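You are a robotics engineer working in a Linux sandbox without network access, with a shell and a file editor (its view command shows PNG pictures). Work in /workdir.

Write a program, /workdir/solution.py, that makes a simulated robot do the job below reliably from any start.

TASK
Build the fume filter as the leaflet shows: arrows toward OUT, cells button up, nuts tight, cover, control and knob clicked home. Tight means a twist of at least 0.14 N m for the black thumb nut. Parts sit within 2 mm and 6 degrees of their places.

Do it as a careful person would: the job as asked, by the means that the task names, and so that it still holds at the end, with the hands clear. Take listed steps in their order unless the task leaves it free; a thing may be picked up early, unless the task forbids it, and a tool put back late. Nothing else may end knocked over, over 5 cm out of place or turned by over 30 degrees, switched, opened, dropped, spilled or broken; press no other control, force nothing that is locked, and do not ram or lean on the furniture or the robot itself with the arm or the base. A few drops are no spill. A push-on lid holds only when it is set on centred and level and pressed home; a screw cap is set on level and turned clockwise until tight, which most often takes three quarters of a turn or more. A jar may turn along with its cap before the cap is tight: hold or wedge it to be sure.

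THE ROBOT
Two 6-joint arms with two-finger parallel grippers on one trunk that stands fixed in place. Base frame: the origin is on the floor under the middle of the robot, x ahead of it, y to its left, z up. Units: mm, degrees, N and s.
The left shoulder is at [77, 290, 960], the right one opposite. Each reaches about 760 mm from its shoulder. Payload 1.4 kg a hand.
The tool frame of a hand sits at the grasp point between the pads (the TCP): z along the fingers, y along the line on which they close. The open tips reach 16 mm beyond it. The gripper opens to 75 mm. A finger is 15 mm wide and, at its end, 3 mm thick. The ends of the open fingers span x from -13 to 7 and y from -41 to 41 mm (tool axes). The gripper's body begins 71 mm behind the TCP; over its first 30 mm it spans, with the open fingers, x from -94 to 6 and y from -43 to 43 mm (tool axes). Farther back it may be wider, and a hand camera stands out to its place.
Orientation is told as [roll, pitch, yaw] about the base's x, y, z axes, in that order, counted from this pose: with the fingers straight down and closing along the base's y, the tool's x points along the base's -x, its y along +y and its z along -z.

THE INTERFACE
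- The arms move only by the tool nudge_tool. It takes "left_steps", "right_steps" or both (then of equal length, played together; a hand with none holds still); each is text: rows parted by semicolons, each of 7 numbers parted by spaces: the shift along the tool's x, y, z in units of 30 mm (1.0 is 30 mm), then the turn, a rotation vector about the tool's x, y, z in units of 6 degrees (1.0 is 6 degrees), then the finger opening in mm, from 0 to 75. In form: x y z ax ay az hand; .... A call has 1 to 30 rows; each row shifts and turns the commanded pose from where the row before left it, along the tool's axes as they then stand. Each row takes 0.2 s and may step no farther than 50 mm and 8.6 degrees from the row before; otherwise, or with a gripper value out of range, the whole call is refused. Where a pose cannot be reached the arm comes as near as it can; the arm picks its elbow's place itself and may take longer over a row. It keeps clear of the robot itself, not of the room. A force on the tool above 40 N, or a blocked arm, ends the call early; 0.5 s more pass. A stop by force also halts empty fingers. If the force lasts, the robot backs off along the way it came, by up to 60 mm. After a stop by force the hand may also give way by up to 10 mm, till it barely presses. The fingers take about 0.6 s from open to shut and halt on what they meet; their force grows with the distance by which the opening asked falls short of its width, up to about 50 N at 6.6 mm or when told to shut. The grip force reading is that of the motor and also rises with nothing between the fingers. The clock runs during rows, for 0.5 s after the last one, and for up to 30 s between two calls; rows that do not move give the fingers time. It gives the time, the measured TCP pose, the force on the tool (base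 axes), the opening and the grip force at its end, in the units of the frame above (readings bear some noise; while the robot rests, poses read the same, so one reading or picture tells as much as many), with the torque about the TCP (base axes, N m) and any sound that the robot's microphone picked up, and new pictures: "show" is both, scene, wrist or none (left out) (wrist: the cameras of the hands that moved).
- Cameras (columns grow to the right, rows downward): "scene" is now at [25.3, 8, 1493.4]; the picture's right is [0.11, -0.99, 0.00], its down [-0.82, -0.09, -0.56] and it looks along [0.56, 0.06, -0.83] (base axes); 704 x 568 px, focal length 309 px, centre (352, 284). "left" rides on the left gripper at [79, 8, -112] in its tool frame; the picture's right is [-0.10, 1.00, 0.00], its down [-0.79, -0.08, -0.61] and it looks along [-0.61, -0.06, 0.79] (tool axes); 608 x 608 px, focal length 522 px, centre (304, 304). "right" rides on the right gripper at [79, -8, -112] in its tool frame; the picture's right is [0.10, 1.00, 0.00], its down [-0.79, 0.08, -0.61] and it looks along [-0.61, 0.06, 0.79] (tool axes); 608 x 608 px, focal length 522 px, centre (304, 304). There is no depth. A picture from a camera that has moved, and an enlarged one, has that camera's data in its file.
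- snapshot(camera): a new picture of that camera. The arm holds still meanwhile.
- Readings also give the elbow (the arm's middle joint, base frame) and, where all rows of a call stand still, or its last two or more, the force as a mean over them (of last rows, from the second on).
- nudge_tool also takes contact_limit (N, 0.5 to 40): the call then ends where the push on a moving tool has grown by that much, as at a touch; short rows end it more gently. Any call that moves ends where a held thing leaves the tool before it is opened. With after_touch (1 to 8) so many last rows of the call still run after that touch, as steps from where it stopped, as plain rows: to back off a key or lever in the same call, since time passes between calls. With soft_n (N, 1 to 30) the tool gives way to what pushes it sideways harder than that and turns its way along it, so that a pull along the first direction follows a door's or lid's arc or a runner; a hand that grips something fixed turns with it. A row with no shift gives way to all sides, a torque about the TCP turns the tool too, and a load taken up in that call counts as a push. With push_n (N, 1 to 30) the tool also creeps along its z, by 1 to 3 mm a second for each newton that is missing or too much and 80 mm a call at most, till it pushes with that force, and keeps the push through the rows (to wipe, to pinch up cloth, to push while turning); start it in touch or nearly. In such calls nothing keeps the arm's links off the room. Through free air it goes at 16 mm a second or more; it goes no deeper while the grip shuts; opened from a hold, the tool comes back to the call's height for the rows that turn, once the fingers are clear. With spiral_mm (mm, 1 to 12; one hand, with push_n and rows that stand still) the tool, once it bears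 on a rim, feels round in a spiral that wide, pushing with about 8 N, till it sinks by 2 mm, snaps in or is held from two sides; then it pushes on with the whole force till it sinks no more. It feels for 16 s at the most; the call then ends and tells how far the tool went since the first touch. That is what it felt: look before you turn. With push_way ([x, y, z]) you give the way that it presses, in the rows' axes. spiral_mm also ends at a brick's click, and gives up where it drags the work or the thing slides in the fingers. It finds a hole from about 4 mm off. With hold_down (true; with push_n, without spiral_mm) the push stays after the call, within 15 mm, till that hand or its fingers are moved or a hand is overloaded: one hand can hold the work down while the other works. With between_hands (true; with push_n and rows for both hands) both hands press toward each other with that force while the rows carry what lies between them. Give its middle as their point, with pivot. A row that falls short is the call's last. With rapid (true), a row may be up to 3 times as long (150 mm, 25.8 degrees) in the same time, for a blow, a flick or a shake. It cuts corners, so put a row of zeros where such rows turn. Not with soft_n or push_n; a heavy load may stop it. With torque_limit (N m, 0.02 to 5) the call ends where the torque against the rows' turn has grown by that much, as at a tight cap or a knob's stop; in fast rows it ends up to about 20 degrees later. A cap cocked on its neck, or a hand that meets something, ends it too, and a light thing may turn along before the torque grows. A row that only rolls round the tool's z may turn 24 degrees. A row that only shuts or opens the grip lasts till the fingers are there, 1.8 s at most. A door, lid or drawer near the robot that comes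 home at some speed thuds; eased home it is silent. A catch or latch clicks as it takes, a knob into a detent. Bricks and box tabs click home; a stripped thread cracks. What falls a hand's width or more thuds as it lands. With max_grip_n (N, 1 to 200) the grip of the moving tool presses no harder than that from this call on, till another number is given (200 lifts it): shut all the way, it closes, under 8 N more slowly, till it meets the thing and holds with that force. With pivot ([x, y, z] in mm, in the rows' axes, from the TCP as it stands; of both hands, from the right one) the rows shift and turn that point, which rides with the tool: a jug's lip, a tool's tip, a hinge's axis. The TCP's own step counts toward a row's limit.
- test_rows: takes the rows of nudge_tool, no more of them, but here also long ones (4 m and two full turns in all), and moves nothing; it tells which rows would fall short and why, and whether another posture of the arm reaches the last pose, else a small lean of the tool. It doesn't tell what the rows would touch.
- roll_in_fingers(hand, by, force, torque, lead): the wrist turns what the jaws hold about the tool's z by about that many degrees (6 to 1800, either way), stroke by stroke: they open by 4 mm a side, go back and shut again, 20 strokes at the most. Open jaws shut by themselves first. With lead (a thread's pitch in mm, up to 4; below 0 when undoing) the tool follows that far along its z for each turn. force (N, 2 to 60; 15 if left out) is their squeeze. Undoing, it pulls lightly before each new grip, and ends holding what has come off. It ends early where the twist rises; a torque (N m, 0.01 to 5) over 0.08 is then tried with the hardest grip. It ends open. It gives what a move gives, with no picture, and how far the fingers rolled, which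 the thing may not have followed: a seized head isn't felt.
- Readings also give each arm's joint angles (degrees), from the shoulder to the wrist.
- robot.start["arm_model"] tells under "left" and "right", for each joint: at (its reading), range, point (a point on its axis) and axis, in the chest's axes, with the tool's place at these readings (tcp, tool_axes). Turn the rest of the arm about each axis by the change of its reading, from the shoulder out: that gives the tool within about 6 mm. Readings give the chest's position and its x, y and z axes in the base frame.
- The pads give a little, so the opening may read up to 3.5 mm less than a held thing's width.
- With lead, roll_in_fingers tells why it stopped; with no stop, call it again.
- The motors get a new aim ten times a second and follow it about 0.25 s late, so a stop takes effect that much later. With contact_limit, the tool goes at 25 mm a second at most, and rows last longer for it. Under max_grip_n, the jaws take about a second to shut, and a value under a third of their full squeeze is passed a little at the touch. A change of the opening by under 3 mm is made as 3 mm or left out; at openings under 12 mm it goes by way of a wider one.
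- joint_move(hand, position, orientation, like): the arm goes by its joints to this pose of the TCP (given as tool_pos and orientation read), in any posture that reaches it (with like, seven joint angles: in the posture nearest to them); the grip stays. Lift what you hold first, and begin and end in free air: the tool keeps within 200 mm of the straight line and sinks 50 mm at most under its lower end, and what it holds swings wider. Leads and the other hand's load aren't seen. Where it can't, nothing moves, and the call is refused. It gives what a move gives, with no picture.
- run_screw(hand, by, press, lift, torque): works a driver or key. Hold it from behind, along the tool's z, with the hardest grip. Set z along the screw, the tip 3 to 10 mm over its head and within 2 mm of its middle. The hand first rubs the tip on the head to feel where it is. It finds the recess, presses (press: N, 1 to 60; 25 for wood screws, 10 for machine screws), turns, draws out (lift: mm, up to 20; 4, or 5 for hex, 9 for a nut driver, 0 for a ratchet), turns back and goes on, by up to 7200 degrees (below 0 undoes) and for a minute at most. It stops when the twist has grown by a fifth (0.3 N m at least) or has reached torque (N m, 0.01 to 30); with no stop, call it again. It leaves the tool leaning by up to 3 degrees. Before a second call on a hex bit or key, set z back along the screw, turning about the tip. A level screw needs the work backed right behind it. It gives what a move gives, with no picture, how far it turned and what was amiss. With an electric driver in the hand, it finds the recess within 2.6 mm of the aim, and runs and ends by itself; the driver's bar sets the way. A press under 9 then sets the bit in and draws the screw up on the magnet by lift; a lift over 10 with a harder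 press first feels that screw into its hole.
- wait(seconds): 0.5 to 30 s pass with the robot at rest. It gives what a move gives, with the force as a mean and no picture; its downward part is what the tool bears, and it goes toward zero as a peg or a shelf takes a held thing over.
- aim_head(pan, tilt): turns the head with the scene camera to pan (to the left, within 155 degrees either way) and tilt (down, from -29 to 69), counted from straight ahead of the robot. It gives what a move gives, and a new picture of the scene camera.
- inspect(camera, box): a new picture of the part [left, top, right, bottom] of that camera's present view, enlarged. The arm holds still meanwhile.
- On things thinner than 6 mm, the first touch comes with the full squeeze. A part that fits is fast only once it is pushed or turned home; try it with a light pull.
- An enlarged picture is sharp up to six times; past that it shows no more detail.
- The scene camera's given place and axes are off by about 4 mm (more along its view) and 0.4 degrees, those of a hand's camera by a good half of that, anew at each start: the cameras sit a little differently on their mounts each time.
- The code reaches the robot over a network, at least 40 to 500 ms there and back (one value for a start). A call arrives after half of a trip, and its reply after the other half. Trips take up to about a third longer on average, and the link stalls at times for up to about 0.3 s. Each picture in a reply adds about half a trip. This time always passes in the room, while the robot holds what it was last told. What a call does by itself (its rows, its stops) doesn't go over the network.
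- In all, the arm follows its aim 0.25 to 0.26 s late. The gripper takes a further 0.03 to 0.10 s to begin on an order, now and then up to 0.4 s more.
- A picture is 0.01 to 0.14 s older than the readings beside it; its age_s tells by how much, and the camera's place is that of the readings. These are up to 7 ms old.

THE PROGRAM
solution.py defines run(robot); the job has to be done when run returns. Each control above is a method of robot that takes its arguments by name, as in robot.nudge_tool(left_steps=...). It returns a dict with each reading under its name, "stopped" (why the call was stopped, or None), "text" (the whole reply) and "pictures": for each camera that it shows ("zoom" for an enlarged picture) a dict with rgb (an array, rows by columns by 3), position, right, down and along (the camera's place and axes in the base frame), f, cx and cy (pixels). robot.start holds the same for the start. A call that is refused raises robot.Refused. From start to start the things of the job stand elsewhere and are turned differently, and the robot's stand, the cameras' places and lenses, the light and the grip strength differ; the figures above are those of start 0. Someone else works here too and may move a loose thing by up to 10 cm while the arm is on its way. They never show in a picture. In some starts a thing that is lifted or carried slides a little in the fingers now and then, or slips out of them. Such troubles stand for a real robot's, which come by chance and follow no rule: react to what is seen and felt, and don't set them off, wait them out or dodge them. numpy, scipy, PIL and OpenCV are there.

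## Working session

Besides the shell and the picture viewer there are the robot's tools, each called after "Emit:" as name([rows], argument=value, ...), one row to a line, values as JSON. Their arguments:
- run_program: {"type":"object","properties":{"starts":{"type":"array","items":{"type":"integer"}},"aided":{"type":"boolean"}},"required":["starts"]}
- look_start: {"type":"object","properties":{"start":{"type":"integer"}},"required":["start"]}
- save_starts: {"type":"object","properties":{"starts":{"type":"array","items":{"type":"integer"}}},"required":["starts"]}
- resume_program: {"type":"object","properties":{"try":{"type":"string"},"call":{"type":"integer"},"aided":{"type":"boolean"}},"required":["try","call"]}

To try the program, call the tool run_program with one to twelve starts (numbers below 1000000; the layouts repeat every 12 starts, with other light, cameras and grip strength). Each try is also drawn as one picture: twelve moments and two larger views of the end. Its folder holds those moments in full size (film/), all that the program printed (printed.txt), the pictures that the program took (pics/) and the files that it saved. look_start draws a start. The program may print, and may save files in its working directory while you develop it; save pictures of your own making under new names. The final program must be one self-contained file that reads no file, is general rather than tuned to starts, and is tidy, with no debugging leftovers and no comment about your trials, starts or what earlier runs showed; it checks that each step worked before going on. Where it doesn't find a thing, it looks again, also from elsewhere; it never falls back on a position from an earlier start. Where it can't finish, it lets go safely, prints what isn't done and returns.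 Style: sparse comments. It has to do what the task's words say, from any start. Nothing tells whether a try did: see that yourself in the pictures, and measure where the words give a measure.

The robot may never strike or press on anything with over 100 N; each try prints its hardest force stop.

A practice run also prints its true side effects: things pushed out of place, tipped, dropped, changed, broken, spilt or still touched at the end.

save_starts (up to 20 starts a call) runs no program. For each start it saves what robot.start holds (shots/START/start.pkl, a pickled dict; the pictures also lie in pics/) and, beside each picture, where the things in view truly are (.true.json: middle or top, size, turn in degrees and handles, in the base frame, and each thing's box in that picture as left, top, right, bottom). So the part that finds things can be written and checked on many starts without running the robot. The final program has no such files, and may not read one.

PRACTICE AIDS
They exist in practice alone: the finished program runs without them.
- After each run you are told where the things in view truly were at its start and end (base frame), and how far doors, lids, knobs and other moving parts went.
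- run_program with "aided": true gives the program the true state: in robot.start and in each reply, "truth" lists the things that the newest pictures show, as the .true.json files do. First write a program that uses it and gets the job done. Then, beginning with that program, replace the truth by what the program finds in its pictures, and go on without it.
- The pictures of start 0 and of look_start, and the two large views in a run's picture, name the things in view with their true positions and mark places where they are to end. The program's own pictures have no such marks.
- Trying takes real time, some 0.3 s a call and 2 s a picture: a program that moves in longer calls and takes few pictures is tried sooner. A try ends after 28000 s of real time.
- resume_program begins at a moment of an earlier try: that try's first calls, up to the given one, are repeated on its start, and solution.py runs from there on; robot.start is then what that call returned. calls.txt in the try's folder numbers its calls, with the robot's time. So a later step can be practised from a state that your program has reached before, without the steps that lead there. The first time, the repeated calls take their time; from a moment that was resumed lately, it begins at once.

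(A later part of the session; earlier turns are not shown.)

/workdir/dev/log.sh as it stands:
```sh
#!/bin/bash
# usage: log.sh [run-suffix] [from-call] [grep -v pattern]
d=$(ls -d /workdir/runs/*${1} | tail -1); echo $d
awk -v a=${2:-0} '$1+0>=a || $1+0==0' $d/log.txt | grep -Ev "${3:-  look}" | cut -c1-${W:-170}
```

```bash
cd /workdir && W=150 dev/log.sh "" 0 "  look|settle|MARK| take| gap|landed|shut" | cut -c1-4,11-
```

```text
/woruns/028_start0
  54 fetch hood [ 634.5 -227.3  758.3] right 7.18 60.00 29.65
 104    entry [ 0.4 -0.8 22.9  0.  -0.1  0.2] [-0.1  2.2  0.9 -1.9 -0.4 -0.2] [0.35, 1.47, 7.46]
 107    down [ 1.7 -0.1 19.3 -0.  -1.6  0.7] [-0.4  7.1  4.1 -8.7 -1.4  0.2] [-4.88, -0.35, 26.63]
 108    press 5 [ 0.4 -0.1 22.2 -0.1 -1.7  1. ] [-0.1  3.   1.4  0.5 -1.5  0.1] [-1.77, -1.69, 8.57]
 111    seen [ 0.5 -0.3 23.4 -0.6 -2.1  1.3] [-0.  -0.1  0.1 -0.2 -0.  -0.1] [-1.51, -1.42, -0.09]
 117 CHANGED the base is not where it was
 124   base? 0 0.28 [ 0.7 -2.2 -0.   0.  -0.   0.5]
 124   base? 0 0.41 [ 3.6 -4.5 -0.  -0.  -0.  -0.5]
 124 survey level 734.82 missing [] real 82
 124 fetch hood [ 0.  10.  50.1] right 0.98 14.00 10.00
 127 CHANGED the hood is not where it was
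 134   base? 0 0.41 [ 0. -0.  0. -0. -0. -0.]
 134   base? 0 0.41 [ 0. -0.  0. -0. -0. -0.]
 134 survey level 734.82 missing [] real 97
 134 fetch hood [ 0.  10.  50.1] right 0.98 14.00 10.01
 137 CHANGED the hood is not where it was
 144   base? 0 0.41 [ 0. -0.  0. -0. -0. -0.]
 144   base? 0 0.41 [ 0. -0.  0. -0. -0. -0.]
 144 survey level 734.82 missing [] real 113
 144 fetch hood [ 0.  10.  50.1] right 0.98 14.00 10.03
 147 CHANGED the hood is not where it was
 154   base? 0 0.41 [ 0. -0.  0. -0. -0.  0.]
 154   base? 0 0.41 [ 0. -0.  0. -0. -0.  0.]
 154 survey level 734.82 missing [] real 127
 154 fetch hood [ 0.  10.  50.1] right 0.98 14.00 10.04
 157 CHANGED the hood is not where it was
 164   base? 0 0.41 [ 0. -0. -0. -0. -0. -0.]
 164   base? 0 0.41 [ 0. -0. -0. -0. -0. -0.]
 164 survey level 734.82 missing [] real 142
 164 fetch hood [ 0.  10.  50.1] right 0.98 14.00 10.05
 167 CHANGED the hood is not where it was
 174   base? 0 0.41 [ 0. -0. -0. -0. -0. -0.]
 174   base? 0 0.41 [ 0. -0. -0. -0. -0. -0.]
 174 survey level 734.82 missing [] real 157
 174 fetch hood [ 0.  10.  50.1] right 0.98 14.00 10.06
 177 CHANGED the hood is not where it was
 184   base? 0 0.41 [ 0. -0.  0. -0. -0. -0.]
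 184   base? 0 0.41 [ 0. -0.  0. -0. -0. -0.]
 184 survey level 734.82 missing [] real 173
 184 fetch hood [ 0.  10.  50.1] right 0.98 14.00 10.07
 187 CHANGED the hood is not where it was
 194   base? 0 0.41 [ 0. -0. -0. -0. -0. -0.]
 194   base? 0 0.41 [ 0. -0. -0. -0. -0. -0.]
 194 survey level 734.82 missing [] real 188
 194 Traceback (most recent call last):
  Filution.py", line 1577, in run
    o(robot)
    ~^^^^^^^
  Filution.py", line 1606, in go
    mpt(B.set_in, st)
    ~~~^^^^^^^^^^^^^^
  Filution.py", line 1487, in attempt
    Failed('too many tries')
<run.Failed: too many tries
```

```bash
cd /workdir && wc -l src/* dev/*.py
```

```text
   202 src/a_geo.py
    97 src/b_parts.py
   128 src/c_see.py
   136 src/d_find.py
   318 src/e_arm.py
   184 src/f_bench.py
   176 src/g_plan.py
   246 src/h_job.py
   127 dev/ba.py
    21 dev/ba_base.py
    35 dev/ba_base2.py
     5 dev/build.py
    17 dev/calls.py
    27 dev/data.py
    85 dev/dbg.py
    54 dev/dims.py
     8 dev/ed.py
    56 dev/fing.py
    91 dev/kin.py
    45 dev/lib0.py
    41 dev/measure.py
    16 dev/mont.py
    25 dev/plot.py
    41 dev/shapes_par.py
    18 dev/t_find.py
    22 dev/t_plan.py
     5 dev/x1.py
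    23 dev/x2.py
    27 dev/x3.py
  2276 total
```

```bash
cd /workdir && cat src/a_geo.py src/b_parts.py
```

```text
"""Builds the fume filter: finds the parts by colour and outline, brings the base within
reach, and sets each part in by the hand cameras, checking every step."""
import itertools
from types import SimpleNamespace

import cv2
import numpy as np
from scipy.linalg import block_diag
from scipy.spatial import ConvexHull
from scipy.spatial.transform import Rotation

DEG = np.pi / 180
UP = np.array([0.0, 0.0, 1.0])
norm = np.linalg.norm


class Changed(Exception):
    """Things are not where they were thought to be."""


class Failed(Exception):
    """The job cannot be finished."""


# ---------------------------------------------------------------- frames

def frame(R=None, p=(0, 0, 0)):
    T = np.eye(4)
    if R is not None:
        T[:3, :3] = R
    T[:3, 3] = p
    return T


def shift(x, y, z):
    return frame(p=(x, y, z))


def turn(axis, degrees):
    i, j = (axis + 1) % 3, (axis + 2) % 3
    T = np.eye(4)
    T[i, i] = T[j, j] = np.cos(degrees * DEG)
    T[j, i] = np.sin(degrees * DEG)
    T[i, j] = -T[j, i]
    return T


def inv(T):
    return frame(T[:3, :3].T, -T[:3, :3].T @ T[:3, 3])


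def apply(T, P):
    return np.asarray(P, float) @ T[:3, :3].T + T[:3, 3]


def moved(T, x):
    """T shifted by x[:3] and turned about its own origin by x[3:] (degrees, outer axes)."""
    return frame(cv2.Rodrigues(np.asarray(x[3:], float) * DEG)[0] @ T[:3, :3], T[:3, 3] + x[:3])


def offset(A, B):
    """The x with moved(A, x) == B."""
    return np.r_[B[:3, 3] - A[:3, 3], Rotation.from_matrix(B[:3, :3] @ A[:3, :3].T).as_rotvec() / DEG]


def raised(T, h):
    return shift(0, 0, h) @ T


def levelled(T):
    """T turned by the least that makes one of its axes upright."""
    k = abs(T[2, :3]).argmax()
    up = T[:3, k] * np.sign(T[2, k])
    axis = np.cross(up, UP)
    return moved(T, np.r_[0, 0, 0, axis * angle(up, UP) / (norm(axis) + 1e-12)])


def angle(a, b):
    return np.arccos(np.clip(a @ b / (norm(a) * norm(b)), -1, 1)) / DEG


def bearing(v):
    return np.arctan2(v[1], v[0]) / DEG


def wrap(a, period=360):
    return (a + period / 2) % period - period / 2


# ---------------------------------------------------------------- shapes

class Solid:
    """A convex piece. Its edge samples are rows of point, tangent, two face normals, sharpness."""

    def __init__(self, points, drawn=True, step=2.5):
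        hull = ConvexHull(points)
        eq = hull.equations
        self.corners = hull.points[hull.vertices]
        self.planes = np.unique(eq.round(5), axis=0)
        self.mid = (self.corners.min(0) + self.corners.max(0)) / 2
        self.radius = norm(self.corners - self.mid, axis=1).max()
        rows = [np.zeros((0, 13))]
        for i, k in itertools.product(range(len(eq) * drawn), range(3)):
            j = hull.neighbors[i, k]
            fold = eq[i, :3] @ eq[j, :3]
            if j > i and fold < 0.9999:
                a, b = hull.points[np.delete(hull.simplices[i], k)]
                if norm(b - a) > 1.45 or fold < 0.95 and norm(b - a) > 0.5:
                    rows.append(stroke(a, b, eq[i, :3], eq[j, :3], fold < 0.5, step))
        self.edges = np.vstack(rows)


def stroke(a, b, n1=UP, n2=UP, sharp=True, step=2.5):
    a, b = np.array(a, float), np.array(b, float)
    n = max(1, round(norm(b - a) / step))
    rest = np.r_[(b - a) / norm(b - a), n1, n2, sharp]
    return np.c_[a + np.outer((np.arange(n) + 0.5) / n, b - a), np.tile(rest, (n, 1))]


def outline(points):
    return np.vstack([stroke(a, b) for a, b in zip(points, np.roll(points, 1, 0))])


def circle(r, z, x=0, y=0, n=32):
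    a = np.arange(n) * 2 * np.pi / n
    return np.c_[x + 1.003 * r * np.cos(a), y + 1.003 * r * np.sin(a), np.full(n, z)]


def rect(w, d, z, x=0, y=0, r=0):
    arc = np.linspace(0, 90, 4 if r > 2 else 2 if r else 1)
    return np.array([(x + sx * (w / 2 - r) + r * np.cos((a + 90 * k) * DEG),
                      y + sy * (d / 2 - r) + r * np.sin((a + 90 * k) * DEG), z)
                     for k, (sx, sy) in enumerate(((1, 1), (-1, 1), (-1, -1), (1, -1))) for a in arc])


def block(w, d, z0, z1, x=0, y=0, top=0, foot=0, r=0, **kw):
    levels = ((z0, foot), (z0 + foot, 0), (z1 - top, 0), (z1, top))
    return Solid(np.vstack([rect(w - 2 * c, d - 2 * c, z, x, y, max(r - c, 0)) for z, c in levels]), **kw)


def drum(r, z0, z1, x=0, y=0, top=0, foot=0, n=32, **kw):
    levels = ((z0, foot), (z0 + foot, 0), (z1 - top, 0), (z1, top))
    return Solid(np.vstack([circle(r - c, z, x, y, n) for z, c in levels]), **kw)


class Shape:
    def __init__(self, solids, marks=()):
        self.solids = solids
        self.edges = np.vstack([s.edges for s in solids] + list(marks))
        self.corners = np.vstack([s.corners for s in solids])
        self.low, self.high = self.corners.min(0), self.corners.max(0)
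        self.mid = (self.low + self.high) / 2
        self.radius = norm(self.corners - self.mid, axis=1).max()

    def hides(self, eye, P, grow):
        """Which of the points P lie behind the shape, swollen by grow, as seen from eye."""
        d = P - eye
        length = norm(d, axis=1)
        out = np.zeros(len(P), bool)

        def passing(piece, among):
            c = piece.mid - eye
            t = np.clip(d[among] @ c / length[among], 0, length[among])
            return among[c @ c - 2 * t * (d[among] @ c) / length[among] + t * t < (piece.radius + abs(grow)) ** 2]

        near = passing(self, np.arange(len(P)))
        for s in self.solids if len(near) else ():
            k = passing(s, near)
            rate = d[k] @ s.planes[:, :3].T
            t = (grow - s.planes[:, :3] @ eye - s.planes[:, 3]) / np.where(abs(rate) < 1e-9, 1e-9, rate)
            enter = np.where(rate <= -1e-9, t, 0).max(1)
            leave = np.where(rate > -1e-9, t, 1).min(1)
            out[k] |= enter < np.minimum(leave, 1)
        return out

    def distance(self, P, within=25.0):
        """A lower bound of each point's distance from the shape, cut off at within."""
        out = np.full(len(P), within)
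        near = np.flatnonzero(((P > self.low - within) & (P < self.high + within)).all(1))
        for s in self.solids if len(near) else ():
            out[near] = np.minimum(out[near], (P[near] @ s.planes[:, :3].T + s.planes[:, 3]).max(1))
        return out


class Node:
    """A frame that rides on its parent: a hand, a finger, a camera or a part."""

    def __init__(self, T, parent=None, shape=None, grow=-0.2):
        self.T, self.parent, self.shape, self.grow = T, parent, shape, grow

    @property
    def world(self):
        return self.T if self.parent is None else self.parent.world @ self.T

    def chain(self):
        return [self] + (self.parent.chain() if self.parent else [])

    def attach(self, parent):
        self.T = self.world if parent is None else inv(parent.world) @ self.world
        self.parent = parent


# ---------------------------------------------------------------- the kit

CHANNEL, POST, FLOOR = 10, 42, 6
RIBS = (-66.3, -52.5, -36.7, -8.9, 9.9, 28.7, 52.5, 66.3)
SLOTS = [(a + b) / 2 for a, b in zip(RIBS, RIBS[1:])]
HOLDER, SOCKET = (-42, -47), (44, -46)


def base_shape():
    solids = [block(150, 126, 2, FLOOR, top=0.5, foot=0.3, r=6, step=4),
              block(56.1, 28.1, 5, 21, *HOLDER, top=0.3, r=1.4),
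              block(35.4, 29.6, 5, 12.2, *SOCKET, top=0.8)]
    marks = [outline(rect(31, 24.9, 12.2, *SOCKET))]
    for s in (1, -1):
        solids += [block(135.5, 4.4, 5, 27, 0, CHANNEL + s * 27.7, top=1.1, step=4),
                   drum(6, 5, 56.6, 0, CHANNEL + s * POST, top=0.6, n=20),
                   drum(3, 55, 80, 0, CHANNEL + s * POST, top=1.2, n=12)]
        solids += [block(2.8, 6.7, 5, 26, x, CHANNEL + s * 24.65, top=1.0, step=5) for x in RIBS]
        marks.append(outline(circle(9.3, 21, HOLDER[0] + 13 * s, HOLDER[1])))
    return Shape(solids, marks)


def panel_shape(t, corner=1.0):
    face = rect(50, 50, 0, r=corner)
    return Shape([Solid([(x, y, z) for x in (-t / 2, t / 2) for y, z, _ in face])])


def hood_shape():
    solids = [block(136, 60, 6.5, 9.5, top=0.4), block(60, 14, 8, 23.5, top=1.5, r=2)]
    for s in (1, -1):
        solids += [block(136, 3, -23.5, 6.5, 0, s * 28.5), block(24, 25, 6.5, 9.5, 0, s * 41.5, r=1.5)]
    return Shape(solids, [outline(circle(3.5, 9.5, 0, s * POST, 16)) for s in (1, -1)])


class Kind:
    """axes: which of x, y, z it may be turned half round and stay the same."""

    def __init__(self, name, shape, colour, axes='', is_round=False, squeeze=20, bite=11, handle=None):
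        self.name, self.shape, self.colour, self.is_round = name, shape, colour, is_round
        self.squeeze, self.bite = squeeze, bite
        self.twins = [np.eye(4)] + [turn('xyz'.index(a), 180) for a in axes]
        self.size = shape.high - shape.low
        self.handle = np.array(handle or (shape.mid, self.size / 2), float)


BASE = Kind('base', base_shape(), 'grey', '', False, 50, 16, ((0, CHANNEL - POST, 42), (6, 6, 14.6)))
GRILLE = Kind('grille', panel_shape(10), 'slate', 'xyz')
DUST = Kind('dust filter', panel_shape(12), 'green', 'xyz')
PLEATED = Kind('pleated filter', panel_shape(24), 'blue')
CARBON = Kind('carbon cartridge', panel_shape(15), 'orange', 'xyz')
FAN = Kind('fan', panel_shape(20, 1.8), 'black')
CELL = Kind('cell', Shape([drum(9, -17, 17, top=0.6, foot=0.6)], [outline(circle(7.6, 17, n=24))]),
            'purple', '', True, 25, 13)
COVER = Kind('cell cover', Shape([block(53, 27, -12, 12, top=1, r=1.6)]), 'yellow', 'z', squeeze=30)
CONTROL = Kind('speed control', Shape([block(30, 24, -10, 10, top=0.8, foot=0.5, r=0.8),
                                       drum(5, 9, 11, n=16), drum(3, 10, 20, top=1, n=12)]),
               'navy', 'z', squeeze=30, bite=9, handle=((0, 0, 0), (15, 12, 10)))
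HOOD = Kind('hood', hood_shape(), 'teal', 'z', squeeze=45, handle=((0, 0, 16.5), (30, 7, 7)))
RING = Kind('damper ring', Shape([drum(9, -4, 4, top=0.5, foot=0.5)]), 'red', 'x', True, 12, 6)
NUT = Kind('thumb nut', Shape([drum(11, -6.5, 6.5, top=0.4, foot=0.4)], [outline(circle(4.2, 6.5, n=16))]),
           'black', 'x', True, bite=9)
KNOB = Kind('knob', Shape([drum(10.1, -7, 7, top=1.1, foot=0.3)]), 'orange', '', True, 30, 9)
PLINTH = Shape([block(150, 126, 0, 80, r=6, step=4)])
PANELS = (GRILLE, DUST, PLEATED, CARBON, FAN)


class Step:
    """entry: the height over its seat at which the part meets its guide. drop: from how high it may be let go."""

    def __init__(self, kind, place, entry, drop=0, lean=32, clicks=False):
        self.kind, self.seat, self.entry = kind, shift(*place), entry
        self.drop, self.lean, self.clicks = drop, lean, clicks


STEPS = [Step(kind, (SLOTS[slot], CHANNEL, FLOOR + 25), 20, 14)
         for kind, slot in ((GRILLE, 0), (GRILLE, 6), (DUST, 1), (PLEATED, 2), (CARBON, 3), (CARBON, 4), (FAN, 5))]
STEPS += [Step(CELL, (HOLDER[0] + x, HOLDER[1], FLOOR + 17), 15, lean=22) for x in (13, -13)]
STEPS += [Step(COVER, (*HOLDER, 33), 19, lean=22, clicks=True),
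          Step(CONTROL, (*SOCKET, FLOOR + 10), 6.2, lean=22, clicks=True),
          Step(HOOD, (0, CHANNEL, 50.1), 29.5, lean=38)]
STEPS += [Step(RING, (0, CHANNEL + y, 65), 19, lean=22) for y in (POST, -POST)]
STEPS += [Step(NUT, (0, CHANNEL + y, 80.6), 5.9, lean=5) for y in (POST, -POST)]
STEPS += [Step(KNOB, (*SOCKET, 34), 9, lean=22, clicks=True)]


class Part(Node):
    def __init__(self, kind, T):
        super().__init__(T, None, kind.shape)
        self.kind, self.seat, self.vouched = kind, None, False


def resting(kind, R, x, y, table):
    """The pose of a part that lies on the table, turned by R."""
    T = frame(R[:3, :3], (x, y, table))
    return T if kind is BASE else raised(T, table - apply(T, kind.shape.corners)[:, 2].min())
```

```bash
cd /workdir && cat src/e_arm.py
```

```text
# ---------------------------------------------------------------- the arms

DOWN = np.diag([-1.0, 1.0, -1.0, 1.0])
TOOL = DOWN @ shift(44, 0, 166.3)
LIMITS = np.array([[-70, -30, 30, -80, 12, -112], [95, 100, 150, 84, 168, 112]])
TIP = 16
SAG, PLAY = np.array([0, 0.35, -0.2, 0.1, 0, 0]), np.array([0.4, 1.4, 0.65, 0.65, 0.7, 0.6])
STIFFNESS = np.array([80, 80, 80, 10, 10, 10]) * 1000 * DEG ** 2
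# joint zeros, tool mount, stand, sag of the joints that bear weight, and what holds only near the last look
ERRORS = np.r_[[1.5] * 6, [2.0] * 3, [0.5] * 3, [6.0] * 3, [0.5] * 3, [1.5] * 4, [1.2] * 3, [0.3] * 3]


def finger_shape(s):
    cuts = ((TIP, -6, 3), (-13, -28, 7.5), (-34, -52, 16), (-44, -66, 20), (-65, -66, 20))
    return Shape([Solid([(x, s * y, z) for z, back, t in piece for x in (back, 7) for y in (0, t)], step=3)
                  for piece in (cuts[:2], cuts[1:])])


def finger_outline(s):
    inner = [(4.5, 0, 15), (-4.9, 0, 15), (-11.5, 0, 8.2), (-20.4, 0, -2.8), (-27, 0, -13.8)]
    outer = [(6.5, s * y, z) for y, z in ((2, 15.2), (3.4, 8.2), (5.3, -2.8), (7.2, -12.8), (14.3, -29.8))]
    shape = finger_shape(s)
    shape.solids = []
    shape.edges = np.vstack([stroke(a, b, -UP, -UP, step=1.5) for line in (inner, outer)
                             for a, b in zip(line, line[1:])])
    return shape


FINGERS = [finger_shape(s) for s in (1, -1)]
PALM = Shape([block(101, 116, -85, -65, -43.5, step=6), block(68, 68, -200, -85, -44, step=6)])
CAMERA = Shape([block(44, 44, -32, -1, step=5)])


def links(sign, q):
    T, out = shift(60, 300 * sign, 960), []
    for step, axis, a in (((0, 0, 0), 2, -sign * q[0]), ((20, 0, 0), 1, q[1]), ((0, 0, 264), 1, q[2] - 90),
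                          ((245, 0, 60), 1, q[3] - 90), ((0, 0, -74), 0, sign * (q[4] - 90)),
                          ((0, 0, 0), 2, sign * q[5])):
        T = T @ shift(*step) @ turn(axis, a)
        out.append(T)
    return out


def forward(sign, q):
    return links(sign, q)[-1] @ TOOL


def backward(sign, T):
    """Joint angles for a tool pose, with the elbow stretched where it is out of reach."""
    W = T @ inv(TOOL)
    w = W[:3, 3] - (60, 300 * sign, 960)
    swing = bearing(w)
    M = turn(2, -swing) @ W
    pitch = np.arctan2(M[0, 2], M[2, 2])
    x, z = np.hypot(*w[:2]) - 20 + 74 * np.sin(pitch), w[2] + 74 * np.cos(pitch)
    fore = np.hypot(245, 60)
    bend = np.arccos(np.clip((x * x + z * z - 264 ** 2 - fore ** 2) / (2 * 264 * fore), -1, 1))
    shoulder = np.arctan2(x, z) - np.arctan2(fore * np.sin(bend), 264 + fore * np.cos(bend))
    elbow = bend + np.arctan2(60, 245)
    return np.array([-sign * swing * DEG, shoulder, elbow, pitch + np.pi - shoulder - elbow,
                     np.pi / 2 - sign * np.arcsin(np.clip(M[1, 2], -1, 1)),
                     sign * np.arctan2(M[1, 0], M[1, 1])]) / DEG


def jacobian(sign, q, point):
    """Shift of the point (mm) and turn (degrees) for a degree of each joint."""
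    frames = links(sign, q)
    axes = np.array([s * T[:3, k] for T, k, s in zip(frames, (2, 1, 1, 1, 0, 2), (-sign, 1, 1, 1, sign, sign))])
    return np.r_[DEG * np.cross(axes, point - np.array([T[:3, 3] for T in frames])).T, axes.T]


def within(q, margin=0):
    return ((q > LIMITS[0] + margin) & (q < LIMITS[1] - margin)).all()


class Arm:
    """Poses given to an arm are true ones: it learns how its readings err and how its joints lag."""

    def __init__(self, robot, side):
        self.robot, self.side, self.sign = robot, side, 1 if side == 'left' else -1
        self.hand = Node(np.eye(4), None, PALM, 2)
        self.fingers = [Node(np.eye(4), self.hand, shape, 1) for shape in FINGERS]
        self.error, self.doubt, self.last_look = np.zeros(len(ERRORS)), np.diag(ERRORS ** 2), np.zeros(6)
        self.landings = [(np.zeros(6), np.zeros(6))] * 4
        self.load, self.held, self.origin = None, 0, None
        self.force, self.sounds, self.parked = 200, '', False
        self.read(robot.start)
        self.aim, self.opening = self.reading, min(self.gap, 75)
        self.mount = inv(self.reading) @ camera_frame(robot.start['pictures'][side])
        self.camera = Node(self.mount, self.hand, CAMERA)

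    # what the readings mean

    def read(self, reply):
        self.reply, self.gap = reply, reply[self.side + '_opening']
        R = Rotation.from_euler('xyz', reply[self.side + '_orientation'], degrees=True).as_matrix()
        self.stand_at(frame(R, reply[self.side + '_tool_pos']) @ DOWN)
        for s, finger in zip((1, -1), self.fingers):
            finger.T = shift(0, s * self.gap / 2, 0)

    def stand_at(self, reading):
        self.reading, self.q = reading, backward(self.sign, reading)
        self.hand.T = self.pose(self.q)

    def nearness(self, q):
        return np.exp(-(norm(q - self.last_look) / 40) ** 2)

    def error_map(self, q, near):
        T = forward(self.sign, q)
        J = jacobian(self.sign, q, T[:3, 3])
        stand = np.eye(6)
        stand[:3, 3:] = DEG * np.cross(np.eye(3), T[:3, 3] - (450, 0, 800)).T
        weight = -jacobian(self.sign, q, apply(T, (-30, 0, -110)))[2] / (DEG * np.array([1, 400, 250, 100, 100, 1]))
        return np.c_[J, np.kron(np.eye(2), T[:3, :3]), stand, (J * weight)[:, 1:5], near * np.eye(6)]

    def misreading(self, q):
        return self.error_map(q, self.nearness(q)) @ self.error

    def pose(self, q):
        return moved(forward(self.sign, q), self.misreading(q))

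    def joints(self, T, rounds=2):
        q = backward(self.sign, T)
        for _ in range(rounds):
            q = backward(self.sign, moved(T, -self.misreading(q)))
        return q

    def expect(self):
        """The covariance of the hand's pose before a look from here."""
        keep = np.r_[np.ones(len(ERRORS) - 6), [0.97 * self.nearness(self.q)] * 6]
        self.error, self.last_look = self.error * keep, self.q
        self.doubt = self.doubt * np.outer(keep, keep) + np.diag((1 - keep ** 2) * ERRORS ** 2)
        self.hand.T = self.pose(self.q)
        H = self.error_map(self.q, 1)
        return H @ self.doubt @ H.T

    def learn(self, covariance):
        """Takes the hand's pose as a look has just measured it."""
        H = self.error_map(self.q, 1)
        S = H @ self.doubt @ H.T
        gain = self.doubt @ H.T @ np.linalg.inv(S)
        self.error = self.error + gain @ (offset(self.reading, self.hand.T) - H @ self.error)
        self.doubt = self.doubt - gain @ (S - covariance) @ gain.T

    def view(self, around=None, width=0):
        """A picture of the hand camera; enlarged, if a point and a width in mm are given."""
        if around is None:
            picture = self.robot.snapshot(camera=self.side)['pictures'][self.side]
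            self.wide = View(picture, self.camera)
        else:
            u, depth = self.wide.project(around)
            half = np.clip(width / 2 * self.wide.f / depth, 55, 300)
            u = np.clip(u, half, self.wide.size - half)
            picture = self.robot.inspect(camera=self.side, box=np.r_[u - half, u + half].tolist())['pictures']['zoom']
        self.stand_at(camera_frame(picture) @ inv(self.mount))
        return self.wide if around is None else View(picture, self.camera)

    def wake(self):
        """Measures how the camera sits on the hand."""
        self.relax()
        self.grip(75)
        picture = self.call('nudge_tool', show='wrist', **{self.side + '_steps': '0 0 0 0 0 0 75'})['pictures'][self.side]
        self.mount = self.camera.T = told = inv(self.reading) @ camera_frame(picture)
        view = View(picture, self.camera)
        edges = [Node(f.T, self.hand, finger_outline(s)) for s, f in zip((1, -1), self.fingers)]
        samples = [view.normals(e, view.contour(e, [])) for e in edges]
        miss, _ = view.best_shift(np.vstack([s[1] for s in samples]), np.vstack([s[2] for s in samples]), 28)
        self.camera.T = told @ shift(*(-miss * 140 / view.f), 0)
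        fit([view], edges, {self.camera: [2] * 3 + [0.2] * 3}, [], (1.5, 1.5, 1, 0.7, 0.5, 0.4), {self.camera: told})

    # the hand's room

    def body(self, T=None, opening=None):
        """The hand's pieces; at another pose and opening, if given."""
        if T is None:
            return self.fingers + [self.hand]
        return [Node(T @ shift(0, s * opening / 2, 0), shape=f) for s, f in zip((1, -1), FINGERS)] + [
            Node(T, shape=PALM), Node(T @ self.camera.T, shape=CAMERA)]

    def lowest(self, T):
        pieces = self.body(T, self.gap) + ([Node(T @ self.load.T, shape=self.load.shape)] if self.load else [])
        return min(apply(n.T, n.shape.corners)[:, 2].min() for n in pieces)

    def leaning(self, T, elbow=34):
        """Joint angles for T, with the hand leant outward as far as the reach demands."""
        q = self.joints(T)
        T = moved(T, -self.misreading(q))
        axis = np.r_[0, 0, 0, -links(self.sign, q)[0][:3, 1]]
        low, high = 0, 45
        while (q[2] < elbow or q[3] > LIMITS[1, 3] or low) and high - low > 0.02:
            q = backward(self.sign, moved(T, axis * (lean := (low + high) / 2)))
            low, high = (lean, high) if q[2] < elbow or q[3] > LIMITS[1, 3] else (max(low, 1e-6), lean)
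        return q

    # moving

    def call(self, name, **arguments):
        reply = getattr(self.robot, name)(**arguments)
        self.read(reply)
        self.sounds += str(reply.get('heard', ''))
        if reply['stopped'] or name == 'joint_move':
            self.aim = self.reading
        return reply

    def send(self, aims, **options):
        """Plays commanded poses as rows."""
        rows, last = [], self.aim
        for T in aims:
            x = offset(last, T)
            n = int(max(norm(x[:3]) / 45, norm(x[3:]) / 8)) + 1
            for k in range(n):
                A = moved(last, x * k / n)[:3, :3]
                rows.append((moved(last, x * (k + 1) / n), np.r_[x[:3] @ A / 30, x[3:] @ A / 6] / n))
            last = T
        for i in range(0, len(rows), 30):
            text = '; '.join(' '.join(f'{v:.5f}' for v in (*row, self.opening)) for _, row in rows[i:i + 30])
            self.aim = rows[i:i + 30][-1][0]
            if stop := self.call('nudge_tool', **{self.side + '_steps': text}, **options)['stopped']:
                raise Changed(stop)

    def lag(self, q, way):
        """Where the joints come to rest beside their command, after moving that way."""
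        weights = np.array([np.exp(-(norm(q - at) / 25) ** 2) + 0.04 for at, _ in self.landings])
        return SAG - way * PLAY + weights @ np.array([miss for _, miss in self.landings]) / weights.sum()

    def leads(self, start, path, way, pace=5):
        """Commands that take the joints from start along the path; they jump the play where a joint turns back."""
        aims = []
        for q in path:
            step = q - start
            if (turned := np.sign(step) * (abs(step) > 0.06)).tolist() != way.tolist():
                way = turned
                aims.append(start - self.lag(start, way))
            n = int(abs(step).max() / pace) + 1
            aims += [start + step * (k + 1) / n - self.lag(q, way) for k in range(n)]
            start = q
        return aims

    def follow(self, aims, **options):
        self.send([forward(self.sign, q) for q in aims + aims[-1:] * 2], **options)

    def glide(self, path, pace=5, **options):
        self.follow(self.leads(self.q, path, np.full(6, np.nan), pace), **options)

    def line(self, T, pace=8, **options):
        start, elbow = self.hand.T, min(self.q[2] - 0.5, self.joints(T)[2] - 0.5, 34)
        x = offset(start, T)
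        n = int(max(norm(x[:3]) / pace, norm(x[3:]) / 4)) + 1
        self.glide([self.leaning(moved(start, x * (k + 1) / n), max(elbow, 26)) for k in range(n)], **options)

    def rise(self, h):
        self.line(raised(self.hand.T, h), 12)

    def travel(self, T, floor, near=0):
        """Goes over to T with nothing of the hand or its load lower than floor on the way."""
        def aloft(A):
            return raised(A, max(floor - self.lowest(A), 0))

        if (h := floor - self.lowest(self.hand.T)) > 4:
            self.rise(h)
        self.relax()
        start, end = self.q, self.leaning(aloft(T))
        n = int(abs(end - start).max() / 14) + 1
        if abs(end - start).max() > near:
            self.glide([self.leaning(aloft(self.pose(start + (end - start) * (k + 1) / n))) for k in range(n)], 7)

    def come_down(self, T, drop):
        """Comes straight down on T. Each joint first takes up its play, so that it lands the same each time."""
        n = int(np.ceil(drop / 8))
        elbow = np.clip(self.joints(T)[2] - 3, 26, 34)
        path = np.array([self.leaning(raised(T, drop * k / n), elbow) for k in range(n, -1, -1)])
        way = np.array([-1, 1, 1 if path[-1, 2] > path[-2, 2] else -1, -1, -1, -1])
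        start = path[0] - 2 * way
        aims = self.leads(self.q, [start], np.zeros(6)) + [q - self.lag(path[-1], way) for q in (start, *path)]
        self.follow(aims)
        self.landings.append((self.q, np.clip(self.q - aims[-1] - SAG + way * PLAY, -1.5, 1.5)))

    def sink(self, h):
        """Carries a descent on by h, with the joints lagging as they do now."""
        n = int(abs(h) / 8) + 1
        lead = backward(self.sign, self.aim) - self.q
        self.follow([self.joints(raised(self.hand.T, -h * (k + 1) / n)) + lead for k in range(n)])

    def sink_to(self, z, slack):
        """Sinks to that height. Tells whether nothing kept the hand from it."""
        for extra in (0, 0, 3):
            if (h := self.hand.T[2, 3] - z) < slack:
                break
            self.sink(h + extra if extra == 0 or h < 8 else 8)
        return self.hand.T[2, 3] - z < slack

    def bear(self, q, point, force):
        """Presses straight down at the point, from the joint angles q."""
        torque = -force * jacobian(self.sign, q, point - self.hand.T[:3, 3] + self.reading[:3, 3])[2]
        start, end = backward(self.sign, self.aim), q + torque / STIFFNESS - SAG + PLAY * np.tanh(torque / STIFFNESS)
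        self.follow([start + (end - start) * k / 3 for k in (1, 2, 3)])

    def seek(self, width, force=8):
        """Feels round for the hole that the load belongs in."""
        self.call('nudge_tool', push_n=force, spiral_mm=width, push_way=(-self.hand.T[2, :3]).tolist(),
                  **{self.side + '_steps': f'0 0 0 0 0 0 {self.opening}'})
        self.relax()

    def relax(self):
        """Brings the command into line with the readings."""
        self.call('joint_move', hand=self.side, position=self.reply[self.side + '_tool_pos'],
                  orientation=self.reply[self.side + '_orientation'])

    def grip(self, opening, force=None):
        self.opening = float(np.clip(opening, 0, 75))
        self.force = force or self.force
        self.send([self.aim], max_grip_n=self.force)
        self.send([self.aim] * 2)

    def park(self, floor):
        self.travel(shift(250, 80 + 420 * self.sign, 960) @ turn(2, 10 + 20 * self.sign) @ DOWN, floor)
        self.parked = True
```

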